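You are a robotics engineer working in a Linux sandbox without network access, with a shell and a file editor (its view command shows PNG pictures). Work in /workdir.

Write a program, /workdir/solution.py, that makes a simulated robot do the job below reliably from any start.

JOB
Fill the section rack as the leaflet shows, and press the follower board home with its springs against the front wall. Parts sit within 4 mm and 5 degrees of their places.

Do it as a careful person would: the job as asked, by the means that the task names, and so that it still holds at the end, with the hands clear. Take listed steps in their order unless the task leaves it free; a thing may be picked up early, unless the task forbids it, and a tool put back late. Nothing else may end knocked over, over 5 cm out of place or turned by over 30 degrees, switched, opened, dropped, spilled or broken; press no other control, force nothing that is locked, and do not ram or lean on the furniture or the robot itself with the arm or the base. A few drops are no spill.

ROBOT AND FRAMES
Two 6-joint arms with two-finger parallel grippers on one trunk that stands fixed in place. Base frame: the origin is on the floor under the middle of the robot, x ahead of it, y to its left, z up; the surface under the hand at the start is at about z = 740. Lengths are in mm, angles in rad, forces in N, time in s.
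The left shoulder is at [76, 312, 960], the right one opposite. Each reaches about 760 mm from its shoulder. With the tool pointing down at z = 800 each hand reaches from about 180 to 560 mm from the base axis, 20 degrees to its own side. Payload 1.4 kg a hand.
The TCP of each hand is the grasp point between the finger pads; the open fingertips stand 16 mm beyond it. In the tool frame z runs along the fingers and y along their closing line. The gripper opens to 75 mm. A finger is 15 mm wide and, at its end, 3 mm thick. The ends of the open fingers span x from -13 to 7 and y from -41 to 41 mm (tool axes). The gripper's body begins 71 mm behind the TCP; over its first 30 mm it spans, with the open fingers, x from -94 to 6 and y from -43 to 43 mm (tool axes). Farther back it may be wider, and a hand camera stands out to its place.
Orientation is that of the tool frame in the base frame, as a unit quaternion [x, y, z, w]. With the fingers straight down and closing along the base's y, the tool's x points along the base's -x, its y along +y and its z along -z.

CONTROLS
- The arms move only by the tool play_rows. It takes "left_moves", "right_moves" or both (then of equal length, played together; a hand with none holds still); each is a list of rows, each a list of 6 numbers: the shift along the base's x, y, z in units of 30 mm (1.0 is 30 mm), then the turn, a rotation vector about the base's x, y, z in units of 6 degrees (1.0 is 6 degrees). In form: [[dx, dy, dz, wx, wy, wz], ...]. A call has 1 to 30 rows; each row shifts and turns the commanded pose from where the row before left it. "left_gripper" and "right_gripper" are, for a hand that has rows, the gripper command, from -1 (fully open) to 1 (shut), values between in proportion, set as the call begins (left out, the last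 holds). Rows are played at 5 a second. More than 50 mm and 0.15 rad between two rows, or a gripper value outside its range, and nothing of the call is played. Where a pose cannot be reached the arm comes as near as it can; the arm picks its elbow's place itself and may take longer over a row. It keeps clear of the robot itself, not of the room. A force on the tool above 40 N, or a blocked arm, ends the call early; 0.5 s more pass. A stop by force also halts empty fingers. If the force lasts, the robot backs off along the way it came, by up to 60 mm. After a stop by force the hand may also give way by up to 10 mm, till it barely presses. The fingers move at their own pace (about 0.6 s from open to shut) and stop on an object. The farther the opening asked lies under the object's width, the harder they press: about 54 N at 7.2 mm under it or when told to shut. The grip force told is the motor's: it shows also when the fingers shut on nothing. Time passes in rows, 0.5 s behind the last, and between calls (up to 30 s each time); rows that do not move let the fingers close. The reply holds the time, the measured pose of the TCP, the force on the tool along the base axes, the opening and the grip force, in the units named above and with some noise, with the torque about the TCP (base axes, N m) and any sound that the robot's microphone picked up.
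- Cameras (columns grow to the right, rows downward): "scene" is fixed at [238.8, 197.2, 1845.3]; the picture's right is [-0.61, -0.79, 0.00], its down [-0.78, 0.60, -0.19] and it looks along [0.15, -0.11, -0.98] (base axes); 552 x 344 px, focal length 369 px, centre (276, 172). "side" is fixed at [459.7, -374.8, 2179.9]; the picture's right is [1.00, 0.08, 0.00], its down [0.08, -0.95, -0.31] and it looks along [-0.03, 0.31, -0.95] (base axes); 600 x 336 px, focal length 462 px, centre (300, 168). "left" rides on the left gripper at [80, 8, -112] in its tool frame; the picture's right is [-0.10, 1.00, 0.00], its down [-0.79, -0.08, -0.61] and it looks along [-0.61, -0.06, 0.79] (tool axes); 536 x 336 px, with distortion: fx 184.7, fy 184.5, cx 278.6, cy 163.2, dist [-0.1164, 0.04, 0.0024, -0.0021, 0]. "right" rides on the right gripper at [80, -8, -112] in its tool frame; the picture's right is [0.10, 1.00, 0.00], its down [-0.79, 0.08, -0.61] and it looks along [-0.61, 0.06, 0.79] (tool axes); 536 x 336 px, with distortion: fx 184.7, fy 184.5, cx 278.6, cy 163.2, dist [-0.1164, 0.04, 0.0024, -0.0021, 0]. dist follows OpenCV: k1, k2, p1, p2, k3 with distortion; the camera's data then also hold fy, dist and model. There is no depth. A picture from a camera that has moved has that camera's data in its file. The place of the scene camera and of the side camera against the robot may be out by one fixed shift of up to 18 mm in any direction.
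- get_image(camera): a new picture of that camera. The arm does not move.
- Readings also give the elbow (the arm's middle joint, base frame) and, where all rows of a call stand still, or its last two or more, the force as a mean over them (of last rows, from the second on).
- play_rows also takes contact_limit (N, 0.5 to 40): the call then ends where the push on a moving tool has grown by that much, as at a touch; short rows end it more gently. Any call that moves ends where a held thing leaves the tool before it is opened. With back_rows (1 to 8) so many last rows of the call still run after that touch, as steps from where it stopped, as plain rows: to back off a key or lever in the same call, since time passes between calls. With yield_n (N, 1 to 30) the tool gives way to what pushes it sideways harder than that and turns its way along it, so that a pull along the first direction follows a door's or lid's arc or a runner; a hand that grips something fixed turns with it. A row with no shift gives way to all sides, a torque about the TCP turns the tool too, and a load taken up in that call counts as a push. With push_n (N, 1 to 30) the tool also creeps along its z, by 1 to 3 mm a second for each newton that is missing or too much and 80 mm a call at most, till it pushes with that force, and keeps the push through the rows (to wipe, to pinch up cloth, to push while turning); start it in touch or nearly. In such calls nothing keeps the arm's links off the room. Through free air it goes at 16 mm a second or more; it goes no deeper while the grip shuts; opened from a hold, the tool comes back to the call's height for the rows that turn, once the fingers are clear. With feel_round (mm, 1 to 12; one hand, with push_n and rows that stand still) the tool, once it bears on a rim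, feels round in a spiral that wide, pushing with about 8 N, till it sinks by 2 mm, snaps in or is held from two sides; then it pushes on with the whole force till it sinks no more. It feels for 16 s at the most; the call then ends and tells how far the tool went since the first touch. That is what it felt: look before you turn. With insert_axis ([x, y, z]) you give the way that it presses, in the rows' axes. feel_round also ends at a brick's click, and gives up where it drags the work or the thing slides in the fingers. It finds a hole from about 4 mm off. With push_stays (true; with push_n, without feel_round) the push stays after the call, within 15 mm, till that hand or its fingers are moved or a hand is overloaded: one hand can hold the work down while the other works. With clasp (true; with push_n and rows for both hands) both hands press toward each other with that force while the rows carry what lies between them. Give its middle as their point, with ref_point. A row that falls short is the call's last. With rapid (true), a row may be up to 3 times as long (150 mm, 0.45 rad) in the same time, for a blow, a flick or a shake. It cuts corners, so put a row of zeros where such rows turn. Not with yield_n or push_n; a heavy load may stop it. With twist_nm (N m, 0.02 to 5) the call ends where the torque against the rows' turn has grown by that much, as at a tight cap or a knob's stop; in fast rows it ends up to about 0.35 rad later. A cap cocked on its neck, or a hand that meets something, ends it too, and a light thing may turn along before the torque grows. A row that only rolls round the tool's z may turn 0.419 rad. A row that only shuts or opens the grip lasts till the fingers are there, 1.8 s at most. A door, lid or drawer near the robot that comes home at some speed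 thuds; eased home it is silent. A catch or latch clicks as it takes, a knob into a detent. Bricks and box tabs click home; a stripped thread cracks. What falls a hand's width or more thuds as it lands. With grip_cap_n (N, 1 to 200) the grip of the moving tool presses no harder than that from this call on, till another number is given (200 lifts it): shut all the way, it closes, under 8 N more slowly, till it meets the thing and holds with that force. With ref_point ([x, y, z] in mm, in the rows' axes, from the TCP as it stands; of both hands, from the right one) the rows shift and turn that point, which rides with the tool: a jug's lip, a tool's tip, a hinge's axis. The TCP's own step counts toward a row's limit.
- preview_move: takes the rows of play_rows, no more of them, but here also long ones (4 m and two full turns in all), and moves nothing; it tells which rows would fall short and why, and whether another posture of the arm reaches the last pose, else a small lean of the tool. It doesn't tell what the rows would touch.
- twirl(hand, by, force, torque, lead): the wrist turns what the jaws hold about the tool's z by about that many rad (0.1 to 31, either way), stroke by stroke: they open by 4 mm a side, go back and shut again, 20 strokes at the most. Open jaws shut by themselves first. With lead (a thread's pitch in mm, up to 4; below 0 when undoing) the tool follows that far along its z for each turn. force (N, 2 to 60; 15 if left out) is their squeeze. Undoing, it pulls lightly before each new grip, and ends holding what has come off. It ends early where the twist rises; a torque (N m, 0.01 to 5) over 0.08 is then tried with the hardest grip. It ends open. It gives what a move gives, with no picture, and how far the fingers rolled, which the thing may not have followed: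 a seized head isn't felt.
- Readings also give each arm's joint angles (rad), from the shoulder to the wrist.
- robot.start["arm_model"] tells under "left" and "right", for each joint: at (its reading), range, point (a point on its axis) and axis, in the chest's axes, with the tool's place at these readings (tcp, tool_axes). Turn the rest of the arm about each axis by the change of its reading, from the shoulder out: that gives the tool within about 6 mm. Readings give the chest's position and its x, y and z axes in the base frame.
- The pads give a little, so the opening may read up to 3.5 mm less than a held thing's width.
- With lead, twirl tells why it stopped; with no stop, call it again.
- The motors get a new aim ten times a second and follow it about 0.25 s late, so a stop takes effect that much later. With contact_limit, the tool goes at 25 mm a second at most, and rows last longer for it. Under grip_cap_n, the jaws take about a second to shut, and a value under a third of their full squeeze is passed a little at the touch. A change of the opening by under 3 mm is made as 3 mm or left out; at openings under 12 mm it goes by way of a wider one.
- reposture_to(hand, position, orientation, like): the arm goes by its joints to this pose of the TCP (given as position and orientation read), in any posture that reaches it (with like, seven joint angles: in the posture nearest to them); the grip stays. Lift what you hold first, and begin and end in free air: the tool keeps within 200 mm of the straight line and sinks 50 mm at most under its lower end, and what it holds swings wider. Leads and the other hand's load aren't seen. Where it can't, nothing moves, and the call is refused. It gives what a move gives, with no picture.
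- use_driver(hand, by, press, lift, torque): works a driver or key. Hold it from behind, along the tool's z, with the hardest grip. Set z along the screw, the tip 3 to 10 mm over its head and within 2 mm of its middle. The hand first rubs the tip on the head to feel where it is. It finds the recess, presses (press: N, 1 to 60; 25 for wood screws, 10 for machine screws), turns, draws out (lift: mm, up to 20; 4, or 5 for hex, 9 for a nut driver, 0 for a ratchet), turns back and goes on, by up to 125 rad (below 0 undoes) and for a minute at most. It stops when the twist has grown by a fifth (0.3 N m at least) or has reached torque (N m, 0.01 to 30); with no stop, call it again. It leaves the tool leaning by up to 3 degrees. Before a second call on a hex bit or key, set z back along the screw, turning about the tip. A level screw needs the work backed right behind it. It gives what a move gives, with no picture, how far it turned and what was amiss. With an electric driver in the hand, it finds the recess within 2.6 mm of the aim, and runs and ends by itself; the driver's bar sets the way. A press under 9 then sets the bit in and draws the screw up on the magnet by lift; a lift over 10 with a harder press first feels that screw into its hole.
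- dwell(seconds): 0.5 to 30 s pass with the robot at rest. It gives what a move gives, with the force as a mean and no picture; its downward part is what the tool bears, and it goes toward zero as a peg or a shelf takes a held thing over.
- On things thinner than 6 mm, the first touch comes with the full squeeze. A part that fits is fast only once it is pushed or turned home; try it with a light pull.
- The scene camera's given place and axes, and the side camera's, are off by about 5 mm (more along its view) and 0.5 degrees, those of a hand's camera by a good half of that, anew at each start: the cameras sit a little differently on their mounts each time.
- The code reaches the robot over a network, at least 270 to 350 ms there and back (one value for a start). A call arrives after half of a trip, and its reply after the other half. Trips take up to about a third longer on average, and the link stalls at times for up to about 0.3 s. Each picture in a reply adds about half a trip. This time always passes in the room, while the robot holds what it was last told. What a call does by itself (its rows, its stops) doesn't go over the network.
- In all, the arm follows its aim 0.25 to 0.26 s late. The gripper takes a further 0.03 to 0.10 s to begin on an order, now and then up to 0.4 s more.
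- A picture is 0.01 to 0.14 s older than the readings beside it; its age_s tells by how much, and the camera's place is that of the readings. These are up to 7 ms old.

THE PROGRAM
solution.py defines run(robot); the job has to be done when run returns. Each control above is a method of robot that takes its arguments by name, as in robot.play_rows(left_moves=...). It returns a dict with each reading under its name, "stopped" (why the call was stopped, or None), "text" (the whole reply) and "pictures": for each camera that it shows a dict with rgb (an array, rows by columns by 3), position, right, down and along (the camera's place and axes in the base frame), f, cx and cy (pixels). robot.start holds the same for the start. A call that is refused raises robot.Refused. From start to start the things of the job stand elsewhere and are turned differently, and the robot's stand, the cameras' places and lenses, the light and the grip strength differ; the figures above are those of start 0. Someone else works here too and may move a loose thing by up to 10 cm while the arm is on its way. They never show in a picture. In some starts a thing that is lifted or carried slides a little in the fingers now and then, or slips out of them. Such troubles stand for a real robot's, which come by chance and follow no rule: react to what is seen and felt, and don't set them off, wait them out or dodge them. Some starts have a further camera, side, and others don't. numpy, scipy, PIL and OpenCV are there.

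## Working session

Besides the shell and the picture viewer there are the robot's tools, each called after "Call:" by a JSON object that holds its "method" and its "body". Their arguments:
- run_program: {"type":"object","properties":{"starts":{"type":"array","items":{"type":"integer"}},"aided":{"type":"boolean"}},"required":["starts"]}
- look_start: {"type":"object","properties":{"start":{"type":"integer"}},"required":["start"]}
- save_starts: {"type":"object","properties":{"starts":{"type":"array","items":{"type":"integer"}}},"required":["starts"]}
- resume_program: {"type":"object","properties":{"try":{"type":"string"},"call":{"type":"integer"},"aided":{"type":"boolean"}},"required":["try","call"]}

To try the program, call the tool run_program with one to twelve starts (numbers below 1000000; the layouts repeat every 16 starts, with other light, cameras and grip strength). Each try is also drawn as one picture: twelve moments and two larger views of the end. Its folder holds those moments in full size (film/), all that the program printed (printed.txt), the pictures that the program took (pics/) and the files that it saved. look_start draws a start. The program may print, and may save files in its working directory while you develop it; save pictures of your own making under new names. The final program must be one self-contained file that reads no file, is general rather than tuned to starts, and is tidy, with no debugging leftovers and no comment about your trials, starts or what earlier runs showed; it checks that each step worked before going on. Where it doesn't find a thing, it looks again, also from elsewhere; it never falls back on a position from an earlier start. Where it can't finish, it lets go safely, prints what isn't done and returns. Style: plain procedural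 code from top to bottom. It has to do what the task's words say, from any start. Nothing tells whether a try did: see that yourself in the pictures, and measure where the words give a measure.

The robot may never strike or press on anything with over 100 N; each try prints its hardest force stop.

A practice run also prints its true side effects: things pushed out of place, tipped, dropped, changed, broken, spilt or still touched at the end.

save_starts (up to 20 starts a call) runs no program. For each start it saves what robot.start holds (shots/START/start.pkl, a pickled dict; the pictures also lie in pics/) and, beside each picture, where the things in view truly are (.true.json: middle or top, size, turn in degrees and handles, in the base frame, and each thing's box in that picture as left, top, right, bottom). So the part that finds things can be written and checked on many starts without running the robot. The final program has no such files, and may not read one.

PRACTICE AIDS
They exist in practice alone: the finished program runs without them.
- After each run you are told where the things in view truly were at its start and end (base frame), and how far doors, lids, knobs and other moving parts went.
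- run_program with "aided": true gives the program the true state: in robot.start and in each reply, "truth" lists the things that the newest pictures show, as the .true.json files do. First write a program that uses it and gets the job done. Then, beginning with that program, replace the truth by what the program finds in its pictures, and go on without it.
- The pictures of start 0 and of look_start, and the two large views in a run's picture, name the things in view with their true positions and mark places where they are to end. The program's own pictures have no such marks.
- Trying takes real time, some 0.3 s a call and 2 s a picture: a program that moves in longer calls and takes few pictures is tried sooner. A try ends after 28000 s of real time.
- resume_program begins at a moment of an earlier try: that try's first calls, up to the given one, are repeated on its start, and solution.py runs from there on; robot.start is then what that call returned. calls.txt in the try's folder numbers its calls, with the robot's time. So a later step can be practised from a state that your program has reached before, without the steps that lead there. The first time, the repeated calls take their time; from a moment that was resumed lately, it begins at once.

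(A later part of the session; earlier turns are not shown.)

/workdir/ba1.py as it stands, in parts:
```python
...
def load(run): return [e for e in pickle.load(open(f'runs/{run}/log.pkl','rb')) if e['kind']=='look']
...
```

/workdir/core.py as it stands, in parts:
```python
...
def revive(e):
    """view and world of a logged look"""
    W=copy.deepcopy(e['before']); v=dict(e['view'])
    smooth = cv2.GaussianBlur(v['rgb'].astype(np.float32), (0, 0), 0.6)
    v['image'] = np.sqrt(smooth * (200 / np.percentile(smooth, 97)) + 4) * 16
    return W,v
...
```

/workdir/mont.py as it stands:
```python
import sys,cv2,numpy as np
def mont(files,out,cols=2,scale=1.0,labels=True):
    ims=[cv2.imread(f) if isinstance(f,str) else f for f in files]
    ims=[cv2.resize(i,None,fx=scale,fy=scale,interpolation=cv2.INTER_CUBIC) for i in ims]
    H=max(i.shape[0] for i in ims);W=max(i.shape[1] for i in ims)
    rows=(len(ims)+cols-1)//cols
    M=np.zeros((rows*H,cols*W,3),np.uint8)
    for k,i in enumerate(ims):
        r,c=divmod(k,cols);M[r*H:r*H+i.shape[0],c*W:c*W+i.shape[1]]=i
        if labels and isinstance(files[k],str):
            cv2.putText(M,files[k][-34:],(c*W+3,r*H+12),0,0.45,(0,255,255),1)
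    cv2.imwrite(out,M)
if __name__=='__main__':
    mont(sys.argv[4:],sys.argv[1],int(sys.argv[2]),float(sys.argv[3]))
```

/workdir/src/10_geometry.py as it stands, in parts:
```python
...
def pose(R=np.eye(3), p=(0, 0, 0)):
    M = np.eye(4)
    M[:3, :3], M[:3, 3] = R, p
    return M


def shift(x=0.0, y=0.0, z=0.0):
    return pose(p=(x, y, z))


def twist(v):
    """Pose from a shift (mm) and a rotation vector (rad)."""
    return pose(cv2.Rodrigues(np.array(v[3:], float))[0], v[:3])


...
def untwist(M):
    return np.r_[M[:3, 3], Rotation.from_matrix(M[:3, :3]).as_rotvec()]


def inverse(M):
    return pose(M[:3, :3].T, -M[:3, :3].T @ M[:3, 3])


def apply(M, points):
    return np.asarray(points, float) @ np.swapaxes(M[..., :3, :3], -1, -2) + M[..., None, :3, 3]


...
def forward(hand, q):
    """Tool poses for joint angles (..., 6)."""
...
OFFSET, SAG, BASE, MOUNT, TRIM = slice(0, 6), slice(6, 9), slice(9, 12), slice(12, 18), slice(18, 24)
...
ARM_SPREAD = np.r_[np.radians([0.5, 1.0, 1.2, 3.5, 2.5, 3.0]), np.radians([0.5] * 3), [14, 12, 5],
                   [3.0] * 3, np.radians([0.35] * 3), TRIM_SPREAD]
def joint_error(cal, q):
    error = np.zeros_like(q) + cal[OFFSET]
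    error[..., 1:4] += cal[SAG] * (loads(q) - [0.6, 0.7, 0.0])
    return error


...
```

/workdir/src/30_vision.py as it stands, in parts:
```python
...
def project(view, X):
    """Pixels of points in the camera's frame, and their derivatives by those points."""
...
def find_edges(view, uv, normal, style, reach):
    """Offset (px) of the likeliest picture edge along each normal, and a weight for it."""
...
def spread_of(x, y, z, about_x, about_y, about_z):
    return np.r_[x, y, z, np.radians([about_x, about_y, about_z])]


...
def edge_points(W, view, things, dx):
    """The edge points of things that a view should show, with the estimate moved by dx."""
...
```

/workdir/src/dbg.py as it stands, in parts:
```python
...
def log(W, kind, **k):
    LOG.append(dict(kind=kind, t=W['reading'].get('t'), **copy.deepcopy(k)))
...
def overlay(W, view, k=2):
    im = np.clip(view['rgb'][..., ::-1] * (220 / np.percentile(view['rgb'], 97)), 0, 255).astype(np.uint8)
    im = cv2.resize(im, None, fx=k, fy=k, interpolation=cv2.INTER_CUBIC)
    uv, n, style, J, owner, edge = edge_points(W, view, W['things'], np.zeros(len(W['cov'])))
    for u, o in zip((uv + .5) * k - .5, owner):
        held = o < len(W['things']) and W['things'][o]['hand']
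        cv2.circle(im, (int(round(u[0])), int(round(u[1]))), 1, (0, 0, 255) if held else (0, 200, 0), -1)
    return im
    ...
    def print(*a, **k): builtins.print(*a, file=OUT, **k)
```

```bash
cd /workdir && cat src/50_paths.py src/60_plan.py src/dbg.py
```

```text
# ---------------------------------------------------------------- ways through the air

CEILING = TABLE + RACK_HEIGHT
MARGIN = np.radians(2.5)


def grid(x0, x1, y0, y1, z0, z1, step=20.0):
    axes = [np.linspace(a, b, int((b - a) / step) + 2) for a, b in ((x0, x1), (y0, y1), (z0, z1))]
    return np.stack(np.meshgrid(*axes), -1).reshape(-1, 3)


BODY = np.r_[grid(-94, 8, -46, 46, -101, -62), grid(60, 102, -28, 28, -133, -89), grid(-80, -8, -36, 36, -200, -125, 40)]


def hand_points(opening):
    z = np.linspace(16, -62, 27)
    thick, back = (np.interp(-z, -FINGER[:, 0], FINGER[:, k]) for k in (1, 2))
    return np.concatenate([BODY] + [np.c_[7 + (back - 7) * u, side * (opening / 2 + thick * v), z]
                                    for side in (-1, 1) for u, v in ((0, 0), (0, 1), (0.5, 0.5), (1, 0))])


def thing_points(kind):
    (x, y), h = HALF[kind], HEIGHT[kind]
    return grid(-x, x, -y, y, 0, h, 15.0)


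def held_by(W, hand):
    return next((t for t in W['things'] if t['hand'] == hand), None)


def carried_points(W, hand):
    thing = held_by(W, hand)
    load = [apply(thing['pose'], thing_points(thing['kind']))] if thing else []
    return np.concatenate([hand_points(opening_of(W, hand))] + load)


def raised(W, hand, q, points, height):
    """The same arm with its shoulder raised until all points are above a height."""
    q = q.copy()
    for _ in range(8):
        short = height - apply(true_tool(hand, W['cal'][hand], q), points)[..., 2].min(-1)
        q[..., 1] -= np.maximum(short, 0) / 500
    return q


def way_up(W, hand, points, height):
    """Motor angles that lift the lowest point straight up, leaning outward where the wrist needs it."""
    M = tool_of(W, hand)
    low = apply(M, points)
    low = low[low[:, 2] < low[:, 2].min() + 8].mean(0)
    out = np.r_[low[:2] - shoulder(hand)[:2], 0]
    axis = np.cross(out / np.linalg.norm(out), [0, 0, 1])
    path, lean = [], 0.0
    while apply(M, points)[:, 2].min() < height:
        up = 12.0 * (len(path) + 1)
        for lean in np.arange(lean, 40):
            M = shift(*low + [0, 0, up]) @ turn(*axis * lean) @ shift(*-low) @ tool_of(W, hand)
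            q = joints_for(hand, W['cal'][hand], M)
            if slack(q) > min(MARGIN, slack(W['joints'][hand])):
                break
        else:
            break
        path.append(q)
    return path


def travel(W, hand, M):
    """Take the hand, with what it holds, over everything on the table to M."""
    points, goal = carried_points(W, hand), joints_for(hand, W['cal'][hand], M)
    if slack(goal) < 0:
        return False
    path = way_up(W, hand, points, CEILING + 12)
    start = path[-1] if path else W['joints'][hand]
    over = raised(W, hand, np.r_[[start], joint_steps(start, goal)], points, CEILING + 32)
    path = path + list(joint_steps(start, over[0], 0.04)) + list(over) + [over[-1]] + list(joint_steps(over[-1], goal, 0.025))
    return follow(W, hand, np.array(path), learn=False)


def grasp_pose(kind, flip, lean, tilt, along=0.0):
    """The tool in a thing's frame when it pinches its top edge.

    It leans about the closing line and tilts about the thing's length."""
    if kind == 'section':
        depth = 8 + NOTCH * abs(np.sin(np.radians(tilt)))
    else:
        depth = 20
    return shift(along, 0, HEIGHT[kind] - 1.5) @ turn(x=tilt) @ turn(y=lean) @ turn(z=180 * flip) @ DOWN @ shift(z=depth - 16)


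# ---------------------------------------------------------------- choosing grasps

GRIP_WIDTH = {'section': 2 * NOTCH, 'separator': 2.0, 'follower': 10.0}
SEAT = {'section': RACK_FLOOR, 'separator': 16.0, 'follower': RACK_FLOOR}
ROWS = (SLOTS[0] + 25.7, SLOTS[1] + 25.7, SLOTS[2] + 25.7, SLOTS[2] - 25.4)
COLUMNS = (-54.3, 54.3)


def clearance(points, solids):
    """Least distance of points (..., n, 3) from the solids (kind, pose) and the table; below 0 inside."""
    least = points[..., 2].min(-1) - TABLE
    for kind, M in solids:
        local = apply(inverse(M), points)
        for low, high in SHAPES[kind]['boxes']:
            out = np.abs(local - (low + high) / 2) - (high - low) / 2
            least = np.minimum(least, (np.linalg.norm(np.maximum(out, 0), axis=-1) + np.minimum(out.max(-1), 0)).min(-1))
    return least


def solids_but(W, thing):
    return [(t['kind'], t['pose']) for t in W['things'] if t is not thing and not t['hand']]


def grasps_of(kind):
    """Grasps on a thing's top edge, with what each costs."""
    tilts, alongs = ((0, -7, 7, -14, 14), (0, -15, 15)) if kind == 'section' else ((0,), (0, -25, 25, -50, 50))
    grasps, costs = [], []
    for flip in (0, 1):
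        for lean in range(-30, 31, 10):
            for tilt in tilts:
                for along in alongs:
                    grasps.append(grasp_pose(kind, flip, lean, tilt, along))
                    costs.append((lean / 20) ** 2 + (tilt / 9) ** 2 + (along / alongs[-1]) ** 2)
    return np.array(grasps), np.array(costs)


GRASPS = {kind: grasps_of(kind) for kind in GRIP_WIDTH}


def room(W, hand, *tools):
    """Least joint slack (degrees) over several sets of tool poses."""
    return np.degrees(np.min([slack(joints_for(hand, W['cal'][hand], M)) for M in tools], axis=0))


def hover_over(goal):
    return shift(z=CEILING + 8 - goal[2, 3]) @ goal


def best_way(W, thing, goals):
    """The best (cost, hand, grasp, goal) to bring a thing to one of the goals, or None."""
    kind, ways = thing['kind'], []
    grasps, costs = GRASPS[kind]
    for hand in HANDS:
        at = thing['pose'] @ grasps
        picking = room(W, hand, at, at @ shift(z=-40), shift(z=20) @ at)
        for goal in goals:
            spare = np.minimum(picking, room(W, hand, goal @ grasps, hover_over(goal) @ grasps))
            ways += [(costs[k] + 0.6 * max(0, 9 - spare[k]), hand, grasps[k], goal) for k in np.flatnonzero(spare > 2.5)]
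    solids = solids_but(W, thing)
    for way in sorted(ways, key=lambda way: way[0])[:150]:
        _, hand, grasp, goal = way
        if (clearance(apply(thing['pose'] @ grasp, hand_points(GRIP_WIDTH[kind] + 16)), solids) > 2
                and clearance(apply(goal @ grasp, hand_points(GRIP_WIDTH[kind])), solids) > 0):
            return way
    return None

# ---- development helpers
import pickle, copy, time
np.set_printoptions(suppress=True, linewidth=200, precision=2)
LOG = []
KINDS = {'section rack': 'rack', 'comb section': 'section', 'separator': 'separator', 'sprung follower board': 'follower'}
def log(W, kind, **k):
    LOG.append(dict(kind=kind, t=W['reading'].get('t'), **copy.deepcopy(k)))
def freeze(W):
    return copy.deepcopy({k: v for k, v in W.items() if k not in ('robot', 'reading', 'views')})
def save_log():
    pickle.dump(LOG, open('log.pkl', 'wb'))
def truth_things(truth):
    out = []
    for t in truth:
        if t['name'] in KINDS and abs(t['centre'][1]) < 650:
            M = shift(t['centre'][0], t['centre'][1], t['foot_top_z'][0]) @ turn(z=t['yaw'])
            if KINDS[t['name']] == 'follower': M = M @ shift(y=5.6)
            out.append((KINDS[t['name']], M))
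    return out
def overlay(W, view, k=2):
    im = np.clip(view['rgb'][..., ::-1] * (220 / np.percentile(view['rgb'], 97)), 0, 255).astype(np.uint8)
    im = cv2.resize(im, None, fx=k, fy=k, interpolation=cv2.INTER_CUBIC)
    uv, n, style, J, owner, edge = edge_points(W, view, W['things'], np.zeros(len(W['cov'])))
    for u, o in zip((uv + .5) * k - .5, owner):
        held = o < len(W['things']) and W['things'][o]['hand']
        cv2.circle(im, (int(round(u[0])), int(round(u[1]))), 1, (0, 0, 255) if held else (0, 200, 0), -1)
    return im
def show(M):
    return '%s %s' % (np.round(M[:3, 3], 1), np.round(Rotation.from_matrix(M[:3, :3]).as_euler('ZYX', degrees=True), 1))
def showv(M):
    v = untwist(M); return '%s %s' % (np.round(v[:3], 1), np.round(np.degrees(v[3:]), 1))
def showcal(W, h):
    c = W['cal'][h]; return '%s dq %s sag %s base %s mount %s %s trim %s %s' % (h[0], np.degrees(c[OFFSET]).round(1), np.degrees(c[SAG]).round(1), c[BASE].round(1), c[MOUNT][:3].round(1), np.degrees(c[MOUNT][3:]).round(1), c[TRIM][:3].round(1), np.degrees(c[TRIM][3:]).round(1))
def truth_now(W, cam='side'):
    r = W['robot'].get_image(camera=cam)
    return r.get('truth') or []
def near_truth(T, p):
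    t = min(T, key=lambda t: np.linalg.norm(np.subtract(t['centre'], p)))
    return '%s c %s yaw %s tilt %s z %s' % (t['name'], t['centre'], t['yaw'], t.get('tilt'), t.get('foot_top_z'))
def centre_of(W, t): return apply(pose_of(W, t), [[0, 0, HEIGHT[t['kind']] / 2]])[0]
NPIC = [0]
def dlook(W, hand, tries=1, tag='', things=None):
    v = snap(W, hand); before = freeze(W)
    update(W, [v], things or W['things'], tries)
    NPIC[0] += 1
    log(W, 'look', view={k: x for k, x in v.items() if k != 'image'}, before=before, tag=tag, n=NPIC[0])
    cv2.imwrite('ov_%03d.jpg' % NPIC[0], overlay(W, v))
    print('look', NPIC[0], tag, showcal(W, hand), ' '.join('%d' % (100 * t['seen'][1]) if t['seen'][0] >= 15 else '-' for t in W['things']))
    return v
import builtins, os
if os.environ.get('OFFLINE') != '1':
    OUT = open('out.txt', 'w', buffering=1)
    def print(*a, **k): builtins.print(*a, file=OUT, **k)
```

```bash
cd /workdir && cat ex/common.py ex/e3.py core.py
```

```text
def take_hold(W, hand, t):
    t['pose'] = inverse(tool_of(W, hand)) @ t['pose']; t['hand'] = hand
    top = shift(z=HEIGHT[t['kind']])
    P = t['pose'] @ top
    P[1, 3] = 0
    if t['kind'] != 'section':
        y = P[:3, 1]; want = np.array([0, np.sign(y[1]), 0])
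        P[:3, :3] = twist(np.r_[0, 0, 0, np.cross(y, want)])[:3, :3] @ P[:3, :3]
    t['pose'] = P @ inverse(top)
    forget(W, t['at'], spread_of(1.5, 0.7, 1.5, 2 if t['kind'] == 'section' else 0.7, 1, 0.7))
    A = np.eye(len(W['cov'])); a = t['at'].start; h = HEIGHT[t['kind']]
    A[a, a + 4] = -h; A[a + 1, a + 3] = h
    W['cov'] = A @ W['cov'] @ A.T
def let_go(W, hand, t, M):
    t['hand'] = None; t['pose'] = M
    forget(W, t['at'], spread_of(1.5, 1, 2, 0.7, 0.5, 0.5))
def aim(W, hand, eye, target):
    d = np.subtract(target, eye); yaw = np.degrees(np.arctan2(d[1], d[0])); off = np.degrees(np.arctan2(np.hypot(d[0], d[1]), -d[2]))
    M = turn(z=yaw) @ turn(y=-(off - 20)) @ DOWN
    return shift(*(eye - apply(M, [W['mount'][hand][:3, 3]])[0])) @ M
def rel(W, t, goal): return showv(inverse(goal) @ pose_of(W, t))
def survey(W):
    for h in HANDS:
        s = SIDE[h]
        for i, (p, yaw, lean) in enumerate([((330, 330, 960), 0, 15), ((380, 150, 950), -30, 15), ((380, 230, 940), -90, 0), ((300, 400, 950), 0, 0)]):
            out = s * np.degrees(np.arctan2(p[1] - 300, p[0] - 60))
            M = shift(p[0], s * p[1], p[2]) @ turn(z=out) @ turn(y=-lean) @ turn(z=s * yaw - out) @ DOWN
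            travel(W, h, M)
            dlook(W, h, 10 if i == 0 else 1)
def other(h): return 'left' if h == 'right' else 'right'
def park(W, h):
    rack = W['things'][0]
    if W.get('parked') != h:
        set_grip(W, h, 75)
        print('park', travel(W, h, aim(W, h, np.array([200, 250 * SIDE[h], 1060]), apply(rack['pose'], [[0, 0, 130]])[0])))
    W['parked'] = h
def posed(kind, x, y, height, tip_x=0, tip_y=0):
    """pose in the rack's axes about a place, lowest point at a height above the table"""
    M = turn(x=tip_x) @ turn(y=tip_y)
    return shift(x, y, height - apply(M, thing_points(kind))[:, 2].min()) @ M
def lead_through(W, h, t, poses, step=5, **k):
    path, last = [], tool_of(W, h)
    for P in poses:
        M = P @ inverse(t['pose']); path += list(between(last, M, step)) + [M]; last = M
    q = joints_for(h, W['cal'][h], np.array(path))
    if slack(q).min() < 0: print('  SLACK', np.degrees(slack(q).min()))
    return follow(W, h, q, learn=False, **k)
def pick(W, h, t, G):
    set_grip(W, h, GRIP_WIDTH[t['kind']] + 20)
    travel(W, h, t['pose'] @ G @ shift(z=-40)); dlook(W, h)
    settle(W, h, t['pose'] @ G @ shift(z=-25), 2)
    settle(W, h, t['pose'] @ G, 1.2); dlook(W, h)
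    settle(W, h, t['pose'] @ G, 1.5)
    set_grip(W, h, 0); take_hold(W, h, t); G0 = t['pose'].copy()
    go_straight(W, h, shift(z=25) @ tool_of(W, h))
    dlook(W, h); print('  in hand', showv(inverse(G0) @ t['pose']), opening_of(W, h))
def save_state(W, name):
    pickle.dump(freeze(W), open(name + '.pkl', 'wb')); print('STATE', name, 't', W['reading']['t'])
def load_state(robot, f):
    W = pickle.load(open(f, 'rb')); W['robot'] = robot; read(W, robot.start); return W

def put(W, t, x, y, row=None):
    rack = W['things'][0]; kind = t['kind']
    way = best_way(W, t, [rack['pose'] @ shift(x, y, SEAT[kind]) @ turn(z=a) for a in (0, 180)])
    if not way: print('NO WAY'); return False
    cost, h, G, goal = way
    spin = turn(z=180 * round(yaw_of(inverse(rack['pose']) @ goal) / 180))
    print('--- way', kind, x, y, cost, h, show(G))
    park(W, other(h)); pick(W, h, t, G)
    if kind == 'separator':
        s = np.sign((inverse(rack['pose']) @ shift(*shoulder(h)))[0, 3])
        steps = [(-1.5 * s, 0, 123, 0, 4 * s), (-1.5 * s, 0, 106, 0, 4 * s), (4 * s, 0, 106, 0, 4 * s), (4 * s, 0, 100, 0, 0), (0, 0, 85, 0, 0)]
    elif row < 3:
        s = np.sign(x)
        steps = [(-4 * s, -4, 123, 5, 5 * s), (-4 * s, -4, 108, 5, 5 * s), (4 * s, 4, 108, 5, 5 * s), (3 * s, 4, 99, 5, 0), (2 * s, -4, 99, 5, 0), (2 * s, -3, 92, 0, 0), (s, 0, 85, 0, 0)]
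    else:
        s = np.sign(x)
        steps = [(-4 * s, -6, 123, 0, 5 * s), (-4 * s, -6, 108, 0, 5 * s), (4 * s, -6, 108, 0, 5 * s), (3 * s, -6, 97, 0, 0), (s, 1, 85, 0, 0)]
    at = lambda step: rack['pose'] @ shift(x, y) @ posed(kind, *step) @ spin
    travel(W, h, shift(z=4) @ at(steps[0]) @ inverse(t['pose']))
    for attempt in range(4):
        for k in range(3):
            dlook(W, h)
            if k == 0: dlook(W, other(h))
            print('  rel', rel(W, t, at(steps[0])))
            M = at(steps[0]) @ inverse(t['pose'])
            if error_to(W, h, M, t['pose'][:3, 3]) < 1.5: break
            settle(W, h, M, 1.0, t['pose'][:3, 3])
        for st in steps[1:]:
            lead_through(W, h, t, [at(st)], relax=False); print('   step', st, rel(W, t, at(st)), W['reading'][h + '_wrist_force'])
        dlook(W, other(h)); print('  rel', rel(W, t, at(steps[-1])), near_truth(truth_now(W), centre_of(W, t)))
        if (inverse(at(steps[-1])) @ pose_of(W, t))[2, 3] < 6: break
        print('BLOCKED'); lead_through(W, h, t, [at((0, 0, 120)), at(steps[0])])
    else:
        return False
    for z in (55, SEAT[kind] + 8, SEAT[kind] - 5):
        lead_through(W, h, t, [at((0, 0, z))], step=10); print('   z', z, rel(W, t, at((0, 0, SEAT[kind]))), W['reading'][h + '_wrist_force'])
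    go_straight(W, h, tool_of(W, h), learn=False)
    set_grip(W, h, GRIP_WIDTH[kind] + (5 if kind == 'section' else 12)); let_go(W, h, t, at((0, 0, SEAT[kind])))
    go_straight(W, h, tool_of(W, h) @ shift(z=-40))
    dlook(W, h); T = truth_now(W)
    print('  down', near_truth(T, centre_of(W, t)), rel(W, t, at((0, 0, SEAT[kind]))), near_truth(T, centre_of(W, rack)))
    t['placed'] = True
    return True
def run(robot):
    W = new_world(robot)
    for k, M in truth_things(robot.start['truth']): add_thing(W, k, M, standing(k, 1.5, 1))
    try:
        survey(W)
        for slot, t in zip(SLOTS, [t for t in W['things'] if t['kind'] == 'separator'][::-1]):
            if not put(W, t, 0, slot): return
        save_state(W, 'seps')
        for row, y in enumerate(ROWS):
            for x in COLUMNS:
                side = np.sign(apply(W['things'][0]['pose'], [[x, 0, 0]])[0, 1] - W['things'][0]['pose'][1, 3])
                t = min((t for t in W['things'] if t['kind'] == 'section' and not t['placed'] and t['pose'][1, 3] * side > 0), key=lambda t: abs(t['pose'][0, 3] - 350))
                if not put(W, t, x, y, row): return
            save_state(W, 'row%d' % row)
    finally:
        save_log()
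import glob,os; os.environ["OFFLINE"]="1"
for _f in sorted(glob.glob('/workdir/src/[0-9]*.py'))+['/workdir/src/dbg.py']:
    exec(compile(open(_f).read(),_f,'exec'),globals())
from mont import mont
import json,sys
class FakeRobot:
    def __init__(s,start): s.start=start
def start_of(n): return pickle.load(open(f'/workdir/shots/{n}/start.pkl','rb'))
def truth_of(n): return truth_things(json.load(open(f'/workdir/shots/{n}/pics/000_side.true.json'))['things'])
def revive(e):
    """view and world of a logged look"""
    W=copy.deepcopy(e['before']); v=dict(e['view'])
    smooth = cv2.GaussianBlur(v['rgb'].astype(np.float32), (0, 0), 0.6)
    v['image'] = np.sqrt(smooth * (200 / np.percentile(smooth, 97)) + 4) * 16
    return W,v
def rectify(W,v,M,x0,x1,y0,y1,k):
    xs,ys=np.meshgrid(np.arange(x0,x1,1/k),np.arange(y1,y0,-1/k))
    P=apply(inverse(eye_of(W,v))@M,np.c_[xs.ravel(),ys.ravel(),0*xs.ravel()])
    uv=project(v,P)[0].reshape(xs.shape+(2,)).astype(np.float32)
    return cv2.remap(v['rgb'][...,::-1],uv[...,0],uv[...,1],cv2.INTER_CUBIC)
```

View /workdir/start0/pics/000_scene.png

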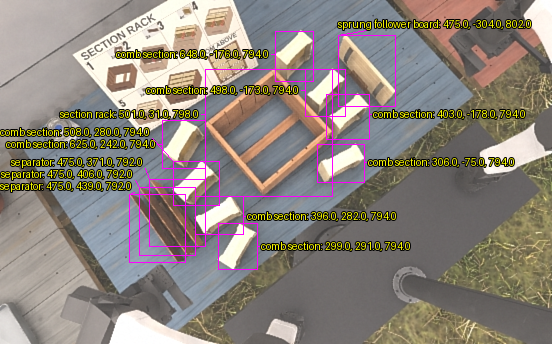

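```bash
cd /workdir && cat ba3.py && cat mont.py && ls runs runs/009_start5 runs/009_start5/film start0 start0/pics shots | head -120 && cat start0/pics/000_scene.true.json 2>/dev/null | head -60
```

```text
from core import *
from scipy.optimize import least_squares
D=np.degrees
runs=['011_start13','011_start3','011_start10'];h='left'
def gravs(q):
    # gravity torque proxies on joints 4,5,6 from the hand's mass centre
    out=[]
    for j in range(6):
        d=np.zeros(6);d[j]=1e-4
        c=[-35,0,-105,1]
        out.append(((forward(h,q+d)@c)[...,2]-(forward(h,q)@c)[...,2])/1e-4/100)
    return np.stack(out,-1)
for r in runs:
    W,out=pickle.load(open(f'/tmp/ba_{r}_raw.pkl','rb'))
    mount=W['mount'][h]
    q=np.array([o['q'] for o in out]);E=np.array([o['eye'] for o in out]);G=gravs(q)
    way=np.array([{'back1':-1,'back-1':1}.get(o['tag'],0) for o in out])
    m=mount@twist(W['cal'][h][MOUNT])
    Ls=[np.linalg.cholesky(np.linalg.inv(o['cov']+np.diag(spread_of(.1,.1,.1,.03,.03,.03)**2))).T for o in out]
    def resid(p,extra,raw=False):
        cal=np.r_[p[:18],np.zeros(6)];x=p[18:]
        dq=joint_error(cal,q);B=np.eye(4)
        if 'grav' in extra: dq[:,4:6]+=x[0:2]*G[:,4:6]
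        if 'lash' in extra: dq[:,3:6]+=x[2:5]*np.tanh(G[:,3:6]/.05)
        if 'way' in extra: dq+=x[5:11]*way[:,None]
        if 'gain' in extra: dq+=x[11:17]*(q-q.mean(0))
        if 'base' in extra: B=shift(60,300,960)@twist(np.r_[0,0,0,x[17:19],0])@shift(-60,-300,-960)
        if 'sin' in extra: dq+=x[19:25]*np.sin(2*q)+x[25:31]*np.cos(2*q)
        P=B@pose(p=cal[BASE])@forward(h,q+dq)@mount@twist(cal[MOUNT])
        v=np.array([untwist(m@inverse(a)@b@inverse(m)) for a,b in zip(P,E)])
        if raw:return v
        return np.r_[np.concatenate([L@x for L,x in zip(Ls,v)]),p[:18]/ARM_SPREAD[:18],x/0.02]
    print(r)
    for extra in([],['grav'],['lash'],['way'],['gain'],['base'],['sin'],['grav','lash','way','gain','base']):
        s=least_squares(resid,np.r_[W['cal'][h][:18],np.zeros(31)],args=(extra,),loss='soft_l1',f_scale=2,x_scale=np.r_[ARM_SPREAD[:18],[.02]*31],max_nfev=8)
        v=resid(s.x,extra,True);x=D(s.x[18:])
        print('  ',extra,'cost %.0f'%s.cost,'rms',v[:,:3].std(0),D(v[:,3:]).std(0),'dq',D(s.x[:6]).round(1),'sag',D(s.x[6:9]).round(1),'mount',s.x[12:15].round(1),x[abs(x)>1e-3])
import sys,cv2,numpy as np
def mont(files,out,cols=2,scale=1.0,labels=True):
    ims=[cv2.imread(f) if isinstance(f,str) else f for f in files]
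    ims=[cv2.resize(i,None,fx=scale,fy=scale,interpolation=cv2.INTER_CUBIC) for i in ims]
    H=max(i.shape[0] for i in ims);W=max(i.shape[1] for i in ims)
    rows=(len(ims)+cols-1)//cols
    M=np.zeros((rows*H,cols*W,3),np.uint8)
    for k,i in enumerate(ims):
        r,c=divmod(k,cols);M[r*H:r*H+i.shape[0],c*W:c*W+i.shape[1]]=i
        if labels and isinstance(files[k],str):
            cv2.putText(M,files[k][-34:],(c*W+3,r*H+12),0,0.45,(0,255,255),1)
    cv2.imwrite(out,M)
if __name__=='__main__':
    mont(sys.argv[4:],sys.argv[1],int(sys.argv[2]),float(sys.argv[3]))
runs:
002_start1
003_start1
004_start5
006_start4
007_start13
008_start5
009_start5
010_start13
010_start22
011_start10
011_start13
011_start3

runs/009_start5:
calls.txt
film
film.png
log.pkl
ov_001.jpg
ov_002.jpg
ov_003.jpg
ov_004.jpg
ov_005.jpg
ov_006.jpg
ov_007.jpg
ov_008.jpg
ov_009.jpg
ov_010.jpg
ov_011.jpg
ov_012.jpg
ov_013.jpg
ov_014.jpg
ov_015.jpg
ov_016.jpg
ov_017.jpg
ov_018.jpg
ov_019.jpg
ov_020.jpg
ov_021.jpg
ov_022.jpg
ov_023.jpg
ov_024.jpg
ov_025.jpg
ov_026.jpg
ov_027.jpg
ov_028.jpg
ov_029.jpg
ov_030.jpg
ov_031.jpg
ov_032.jpg
ov_033.jpg
ov_034.jpg
ov_035.jpg
ov_036.jpg
ov_037.jpg
ov_038.jpg
ov_039.jpg
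ov_040.jpg
ov_041.jpg
ov_042.jpg
ov_043.jpg
ov_044.jpg
ov_045.jpg
ov_046.jpg
ov_047.jpg
ov_048.jpg
ov_049.jpg
pics
printed.txt
solution.py

runs/009_start5/film:
00_0s.png
01_20s.png
02_49s.png
03_67s.png
04_86s.png
05_109s.png
06_129s.png
07_162s.png
08_191s.png
09_227s.png
10_287s.png
11_338s.png

shots:
0
1
10
100
1000
1001
101
11
12
13
14
15
16
17
18
19
2
20
21
3
4
5
5002
5003
53
6
7
70004
70005
8
9
900006
900007
```

View /workdir/runs/009_start5/film.png

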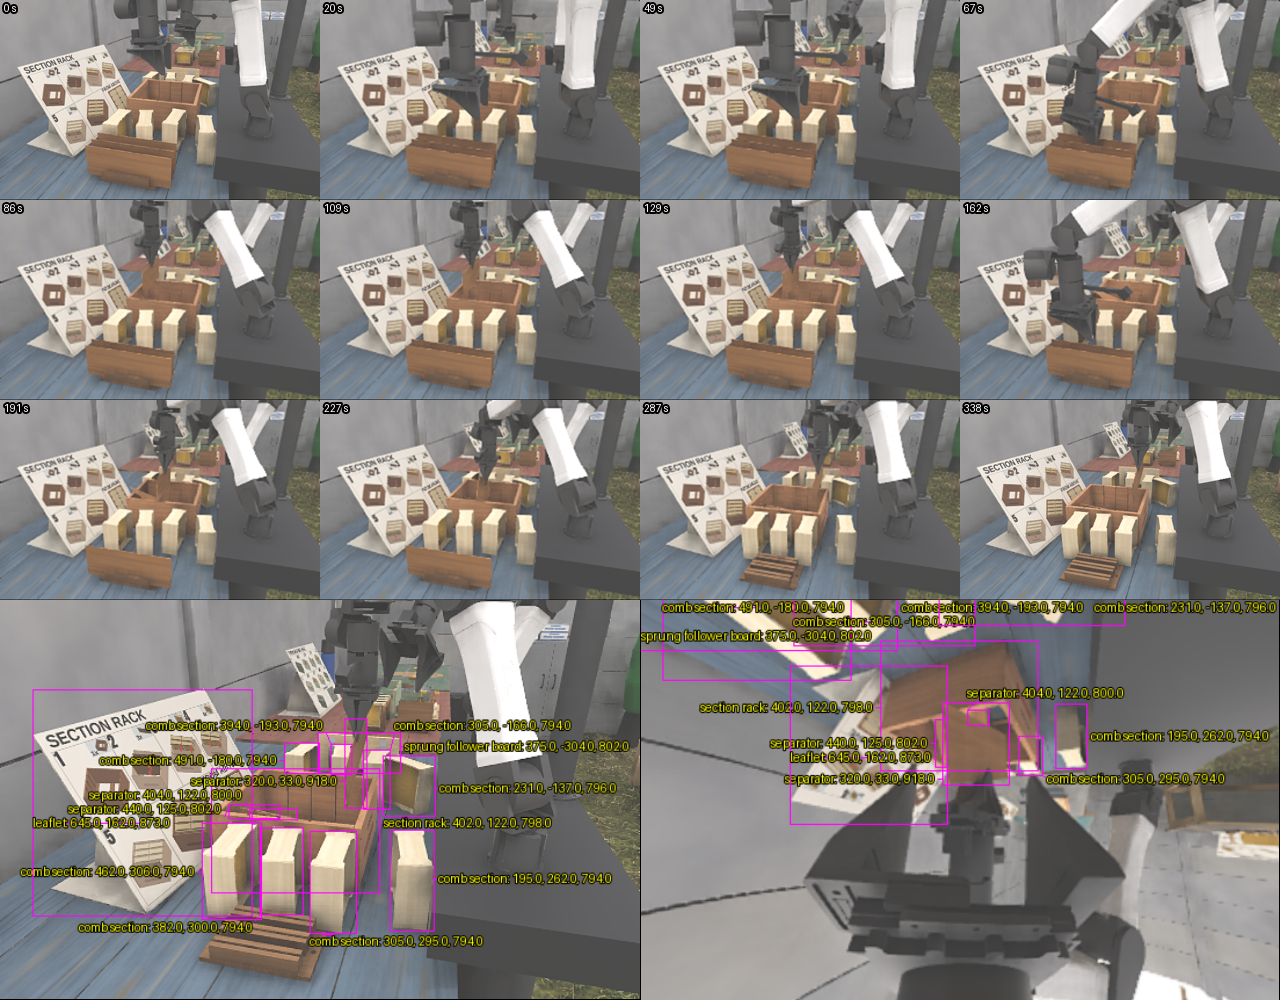

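```bash
cd /workdir && cat ba2.py; cat ex/e5.py; ls v | head -100; python3 -c "
import json
d=json.load(open('shots/5/pics/000_side.true.json'))
print(d.keys())
for t in d['things']: print(t)
"
```

```text
from core import *
from scipy.optimize import least_squares
D=np.degrees
runs=['011_start13','011_start3','011_start10']
# shape residuals: regress each edge's displacement (two axes) from offsets
L={r:[e for e in pickle.load(open(f'runs/{r}/log.pkl','rb')) if e['kind']=='look'] for r in runs}
for kind in('rack','section','separator','follower'):
    edges=shape_of(kind)[0];rows={}
    for r in runs:
        W,out=pickle.load(open(f'/tmp/ba_{r}_raw.pkl','rb'))
        for e,o in list(zip(L[r],out)):
            if e['tag']!='far':continue
            _,v=revive(e);v['opening']=70;v['image']=cv2.GaussianBlur(v['rgb'].astype(np.float32),(0,0),0.6)*160/np.percentile(v['rgb'],97)
            h='left';W['cal'][h][TRIM]=0;W['cal'][h][TRIM]=untwist(inverse(true_tool(h,W['cal'][h],o['q']))@o['tool'])
            uv,nn,style,J,owner,edge=edge_points(W,v,W['things'],np.zeros(len(W['cov'])))
            off,w=find_edges(v,uv,nn,style,np.full(len(uv),2.5))
            for k,t in enumerate(W['things']):
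                if t['kind']!=kind:continue
                for i in np.flatnonzero((owner==k)&(w>.5)): rows.setdefault(edge[i],[]).append(np.r_[J[i,t['at']][:3],off[i]])
    print(kind)
    for k in sorted(rows):
        A=np.array(rows[k]);w=np.ones(len(A))
        for _ in range(8):
            x=np.linalg.solve(A[:,:3].T@(A[:,:3]*w[:,None])+np.eye(3),A[:,:3].T@(w*A[:,3]));r=A[:,3]-A[:,:3]@x;w=1/(1+(r/.4)**2)
        print('  ',edges[k],len(A),x.round(1),round(np.median(abs(r)),2))

def run(robot):
    W = new_world(robot); h = 'left'; rng = np.random.default_rng(1)
    for k, M in truth_things(robot.start['truth']): add_thing(W, k, M, standing(k, 0.4, 0.4))
    try:
        travel(W, h, shift(330, 330, 960) @ turn(y=-15) @ DOWN); dlook(W, h, 10)
        n = 0
        while n < 45:
            p = np.array([rng.uniform(330, 480), rng.uniform(0, 330), rng.uniform(900, 970)])
            M = shift(*p) @ turn(x=rng.uniform(-25, 10), y=rng.uniform(-25, 10)) @ turn(z=rng.choice([-90, -90, 0, 90]) + rng.uniform(-20, 20)) @ DOWN
            q = joints_for(h, W['cal'][h], M)
            if slack(q) < 0.07 or apply(M, hand_points(75))[:, 2].min() < 880: continue
            travel(W, h, M); dlook(W, h, 2, tag='far'); n += 1
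            if n % 3 == 0:
                for s in (1, -1):
                    q = W['joints'][h].copy()
                    follow(W, h, np.array([q + s * 0.02, q + s * 0.02, q + s * 0.02, q, q])); dlook(W, h, 1, tag='back%d' % s)
    finally:
        save_log()
a.png
b.png
c.png
d.png
dict_keys(['time_s', 'things'])
{'name': 'section rack', 'centre': [360.0, 40.0, 798.0], 'size': [242.0, 250.0, 116.0], 'yaw': -90.0, 'tilt': 0, 'foot_top_z': [740.0, 856.0], 'box': [224, 111, 325, 198]}
{'name': 'separator', 'centre': [375.0, 439.0, 792.0], 'size': [226.0, 2.0, 88.0], 'yaw': 0.0, 'tilt': 1, 'foot_top_z': [748.0, 836.0], 'box': [263, 283, 340, 304]}
{'name': 'separator', 'centre': [375.0, 406.0, 792.0], 'size': [226.0, 2.0, 88.0], 'yaw': 0.0, 'tilt': 1, 'foot_top_z': [748.0, 836.0], 'box': [260, 271, 337, 293]}
{'name': 'separator', 'centre': [375.0, 371.0, 792.0], 'size': [226.0, 2.0, 88.0], 'yaw': 0.0, 'tilt': 1, 'foot_top_z': [748.0, 836.0], 'box': [257, 260, 334, 281]}
{'name': 'comb section', 'centre': [463.0, 286.0, 794.0], 'size': [108.0, 48.0, 108.0], 'yaw': -93.0, 'tilt': 0, 'foot_top_z': [740.0, 848.0], 'box': [247, 228, 272, 269]}
{'name': 'comb section', 'centre': [491.0, -180.0, 794.0], 'size': [108.0, 48.0, 108.0], 'yaw': 84.0, 'tilt': 0, 'foot_top_z': [740.0, 848.0], 'box': [206, 84, 230, 129]}
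{'name': 'comb section', 'centre': [379.0, 270.0, 794.0], 'size': [108.0, 48.0, 108.0], 'yaw': -76.0, 'tilt': 0, 'foot_top_z': [740.0, 848.0], 'box': [276, 229, 302, 257]}
{'name': 'comb section', 'centre': [394.0, -193.0, 794.0], 'size': [108.0, 48.0, 108.0], 'yaw': -81.0, 'tilt': 0, 'foot_top_z': [740.0, 848.0], 'box': [232, 72, 262, 119]}
{'name': 'comb section', 'centre': [292.0, 239.0, 794.0], 'size': [108.0, 48.0, 108.0], 'yaw': -96.0, 'tilt': 0, 'foot_top_z': [740.0, 848.0], 'box': [305, 216, 323, 239]}
{'name': 'comb section', 'centre': [305.0, -166.0, 794.0], 'size': [108.0, 48.0, 108.0], 'yaw': -90.0, 'tilt': 0, 'foot_top_z': [740.0, 848.0], 'box': [264, 74, 288, 118]}
{'name': 'comb section', 'centre': [195.0, 262.0, 794.0], 'size': [108.0, 48.0, 108.0], 'yaw': -81.0, 'tilt': 0, 'foot_top_z': [740.0, 848.0], 'box': [334, 214, 362, 240]}
{'name': 'comb section', 'centre': [231.0, -137.0, 796.0], 'size': [108.0, 48.0, 108.0], 'yaw': -39.0, 'tilt': 4, 'foot_top_z': [740.0, 852.0], 'box': [282, 80, 320, 119]}
{'name': 'sprung follower board', 'centre': [375.0, -304.0, 802.0], 'size': [216.0, 21.0, 108.0], 'yaw': 180.0, 'tilt': 0, 'foot_top_z': [748.0, 856.0], 'box': [208, 44, 278, 76]}
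{'name': 'leaflet', 'centre': [641.0, 161.0, 873.0], 'size': [420.0, 193.0, 265.0], 'yaw': -98.0, 'tilt': 0, 'foot_top_z': [740.0, 1005.0], 'box': [148, 139, 234, 304]}
```

```bash
cd /workdir && cat ba1.py && ls /tmp/ba_* && python3 - <<'E'
from core import *
L=[e for e in pickle.load(open('runs/011_start13/log.pkl','rb')) if e['kind']=='look']
W,v=revive(L[5])
im=overlay(W,v,3)
cv2.imwrite('v/a.png',im[250:900,300:1400])
E
```

```text
from core import *
import core
def load(run): return [e for e in pickle.load(open(f'runs/{run}/log.pkl','rb')) if e['kind']=='look']
def free_fit(run,mode,passes=2):
    L=load(run); Wl=copy.deepcopy(L[-1]['before']); out=[]
    n=len(Wl['cov'])
    for t,(k,M) in zip(Wl['things'],[(t['kind'],t['pose']) for t in Wl['things']]): pass
    cov=np.eye(n)*1e-12; Wl['cov']=cov
    for t in Wl['things']: forget(Wl,t['at'],standing(t['kind'],0.4,0.4))
    for p in range(passes):
        out=[]
        for e in L:
            W0,v=revive(e); v['opening']=70
            sm=cv2.GaussianBlur(v['rgb'].astype(np.float32),(0,0),0.6)
            if mode=='raw': v['image']=sm*(200/np.percentile(sm,97))*0.8
            Wl['joints']=v['joints'];h=v['hand']
            Wl['cal'][h][TRIM]=0; forget(Wl,slice(ARM_AT[h].start+18,ARM_AT[h].stop),spread_of(3,3,3,1,1,1))
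            dx,cov,seen=fit(Wl,[v],Wl['things'],np.zeros(n),(5,4,2.5,2))
            Wl['cov']=(cov+cov.T)/2; Wl['cal'][h]+=dx[ARM_AT[h]]
            for t in Wl['things']: t['pose']=t['pose']@twist(dx[t['at']])
            if p==passes-1:
                uv,nn,style,J,owner,edge=edge_points(Wl,v,Wl['things'],np.zeros(n))
                off,w=find_edges(v,uv,nn,style,np.full(len(uv),2.0))
                xy=(uv+nn*off[:,None]).astype(np.float32)
                g=lambda d:cv2.remap(sm.mean(2),(xy+nn*d).astype(np.float32)[None,:,0],(xy+nn*d).astype(np.float32)[None,:,1],1)[0]
                a=ARM_AT[h].start+18
                scale=np.linalg.norm(J[:,a:a+3],axis=1)
                out.append(dict(q=v['joints'][h],eye=eye_of(Wl,v),tool=true_tool(h,Wl['cal'][h],v['joints'][h]),cov=Wl['cov'][a:a+6,a:a+6].copy(),tag=e['tag'],off=off,w=w,edge=edge,kind=np.array([Wl['things'][o]['kind'] for o in owner]),lo=g(-2),hi=g(2),scale=scale,uv=uv,nn=nn))
    return Wl,out
if __name__=='__main__':
  for run in sys.argv[1:]:
    for mode in('sqrt','raw'):
        W,out=free_fit(run,mode)
        pickle.dump((W,out),open(f'/tmp/ba_{run}_{mode}.pkl','wb'))
        c=lambda k:np.concatenate([o[k] for o in out])
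        off,w,lo,hi=c('off'),c('w'),c('lo'),c('hi');ok=(w>.5)&(abs(off)<1.2)
        print(run,mode,'rms',off[ok].std(),ok.mean(),'toward dark',[round(float(np.mean((off*np.sign(lo-hi))[ok&(abs(lo-hi)>a)&(abs(lo-hi)<b)])),2) for a,b in((10,30),(30,60),(60,100),(100,255))])
/tmp/ba_011_start10_raw.pkl
/tmp/ba_011_start10_sqrt.pkl
/tmp/ba_011_start13_raw.pkl
/tmp/ba_011_start13_sqrt.pkl
/tmp/ba_011_start3_raw.pkl
/tmp/ba_011_start3_sqrt.pkl
```

View /workdir/v/a.png

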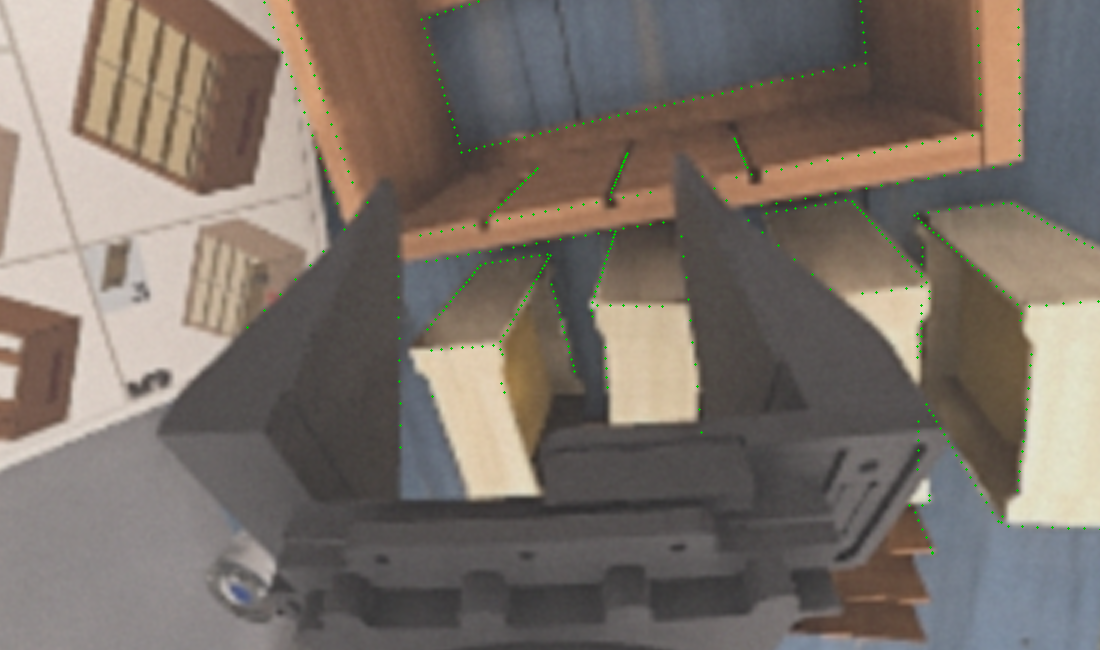

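```bash
cd /workdir && cp -r src src_old && cat > ba4.py <<'E'
from core import *
from scipy.optimize import least_squares
D=np.degrees
h='left';res=[]
for r in ['011_start13','011_start3','011_start10']:
    W,out=pickle.load(open(f'/tmp/ba_{r}_raw.pkl','rb'))
    mount=W['mount'][h]
    q=np.array([o['q'] for o in out]);E=np.array([o['eye'] for o in out])
    m=mount@twist(W['cal'][h][MOUNT])
    Ls=[np.linalg.cholesky(np.linalg.inv(o['cov']+np.diag(spread_of(.4,.4,.4,.1,.1,.1)**2))).T for o in out]
    def resid(p):
        cal=np.r_[p[:18],np.zeros(6)];x=p[18:]
        B=shift(60,300,960)@twist(np.r_[0,0,0,x,0])@shift(-60,-300,-960)
        P=B@pose(p=cal[BASE])@forward(h,q+joint_error(cal,q))@mount@twist(cal[MOUNT])
        v=np.array([untwist(m@inverse(a)@b@inverse(m)) for a,b in zip(P,E)])
        return np.r_[np.concatenate([L@x for L,x in zip(Ls,v)]),p[:18]/ARM_SPREAD[:18],x/0.02]
    s=least_squares(resid,np.r_[W['cal'][h][:18],0,0],loss='soft_l1',f_scale=2,x_scale=np.r_[ARM_SPREAD[:18],[.02]*2])
    sd=np.sqrt(np.diag(np.linalg.inv(s.jac.T@s.jac)))
    print(r,'mount',s.x[12:15],D(s.x[15:18]),'+-',sd[12:15],D(sd[15:18]),'base',s.x[9:12],D(s.x[18:]),'sag',D(s.x[6:9]),'dq',D(s.x[:6]))
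    W['cal'][h][:18]=s.x[:18]
    L=[e for e in pickle.load(open(f'runs/{r}/log.pkl','rb')) if e['kind']=='look']
    offs=[]
    for e in L:
        _,v=revive(e);v['image']=cv2.GaussianBlur(v['rgb'].astype(np.float32),(0,0),0.6)*160/np.percentile(v['rgb'],97)
        uv,nn,style,J,owner,edge=edge_points(W,v,[],np.zeros(len(W['cov'])))
        off,w=find_edges(v,uv,nn,style,np.full(len(uv),4.0));offs.append(np.where(w>.7,off,np.nan))
    med=np.nanmedian(offs,0)
    for k in range(6): print('   edge',k,med[edge==k])
    res.append((mount@twist(s.x[12:18]),{k:v[k] for k in('dist','focal','centre')},uv+nn*med[:,None],nn,edge,np.linalg.inv(s.jac.T@s.jac)[12:18,12:18]))
pickle.dump(res,open('/tmp/fing.pkl','wb'))
E
python3 ba4.py
```

```text
011_start13 mount [0.9  1.03 0.08] [-0.21 -0.11 -0.11] +- [0.74 0.23 0.25] [0.02 0.21 0.27] base [10.26 -0.14 -1.87] [ 0.32 -0.44] sag [ 0.43 -0.34  0.85] dq [ 0.54  0.29  0.11  2.38  1.5  -0.03]
   edge 0 [-0.1  -0.58 -1.17]
   edge 1 [-1.36 -1.45 -1.36 -1.48 -1.24 -1.16]
   edge 2 [-1.54 -1.89 -1.78 -1.11 -0.65 -0.5  -0.46 -0.37 -0.14 -0.05]
   edge 3 [2.21 2.68 3.3 ]
   edge 4 [3.34 3.35 3.24 3.27 3.18 3.1 ]
   edge 5 [2.74 3.04 2.43 2.59 2.39 1.63 1.71 1.45 1.01  nan]
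011_start3 mount [2.02 1.57 1.16] [ 0.03 -0.12 -0.11] +- [0.74 0.22 0.23] [0.02 0.21 0.27] base [-15.63  -5.25   1.67] [-0.05 -0.56] sag [0.47 0.01 0.56] dq [ 0.75  0.25  0.08 -3.91  2.85 -3.48]
   edge 0 [-0.87 -1.4  -1.9 ]
   edge 1 [-2.12 -2.25 -2.02 -1.96 -1.99 -1.84]
   edge 2 [-2.61 -2.58 -2.58 -2.48 -2.02 -1.41 -1.17 -1.1  -1.05 -1.09]
   edge 3 [1.57 1.98 2.65]
   edge 4 [2.89 2.75 2.71 2.61 2.59 2.52]
   edge 5 [1.94 1.87 2.1  1.25 1.05 1.21 0.64 0.37 0.05  nan]
011_start10 mount [-0.75  0.93 -4.29] [-0.04 -0.05 -0.03] +- [0.75 0.22 0.24] [0.02 0.21 0.27] base [ 1.28 -1.08 -0.18] [ 0.2  -0.73] sag [ 0.27 -0.06  0.56] dq [ 0.4   0.82 -0.16  0.52  1.63  1.47]
   edge 0 [-1.22 -1.81 -2.36]
   edge 1 [-2.62 -2.68 -2.41 -2.38 -2.3  -2.27]
   edge 2 [-2.6  -2.61 -2.55 -1.98 -1.47 -1.21 -1.06 -0.98 -0.75 -0.62]
   edge 3 [1.39 1.81 2.56]
   edge 4 [2.79 2.69 2.75 2.74 2.68 2.59]
   edge 5 [1.8  1.64 1.57 1.24 0.88 1.   0.47 0.05 0.26  nan]/workdir/ba4.py:27: RuntimeWarning: All-NaN slice encountered
  med=np.nanmedian(offs,0)
```

```bash
cd /workdir && cat > ba5.py <<'E'
from core import *
from scipy.optimize import least_squares
res=pickle.load(open('/tmp/fing.pkl','rb'))
base=[((6.5,42.0,7),(6.5,46.5,-10)),((6.5,47.5,-13),(6.5,58.5,-41)),((-7,37.5,2),(-42,37.5,-40))]
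def r(p):
    out=[]
    for m,view,xy,nn,edge,_ in res:
        for k in range(6):
            s=-1 if k<3 else 1; a,b=np.array(base[k%3],float); a[1]+=p[2*(k%3)]; b[1]+=p[2*(k%3)+1]; a[1]*=s;b[1]*=s
            n=(edge==k).sum(); P=a+(b-a)*((np.arange(n)+.5)/n)[:,None]
            uv=project(view,apply(inverse(m),P))[0]
            out.append(np.nan_to_num(((xy[edge==k]-uv)*nn[edge==k]).sum(1)))
    return np.concatenate(out)
s=least_squares(r,np.zeros(6));print(s.x,r(s.x).reshape(3,-1))
E
python3 ba5.py
```

```text
[-1.06 -2.56 -2.75 -2.   -1.98 -0.13] [[ 1.06  1.08  1.02  1.05  0.9   0.94  0.76  0.95  0.97  0.79  0.23  0.12  0.57  0.81  0.73  0.55  0.4   0.4   0.25  0.89  0.79  0.8   0.59  0.65  0.59  0.67  0.64  0.63  0.29  0.81  0.43  0.82
   0.85  0.33  0.65  0.63  0.44  0.  ]
 [ 0.28  0.24  0.26  0.26  0.08  0.26  0.26  0.18  0.27 -0.28 -0.46 -0.67 -0.79 -0.55 -0.17 -0.16 -0.33 -0.51 -0.79  0.23  0.06  0.11  0.1   0.    0.01 -0.03  0.01  0.01 -0.54 -0.39  0.08 -0.55
  -0.51 -0.11 -0.43 -0.45 -0.52  0.  ]
 [-0.08 -0.18 -0.21 -0.26 -0.37 -0.16 -0.18 -0.16 -0.19 -0.34 -0.56 -0.7  -0.35 -0.05 -0.01 -0.08 -0.23 -0.23 -0.33  0.09 -0.04  0.12  0.11  0.06  0.17  0.22  0.22  0.19 -0.58 -0.53 -0.38 -0.48
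  -0.61 -0.27 -0.56 -0.74 -0.3   0.  ]]
```

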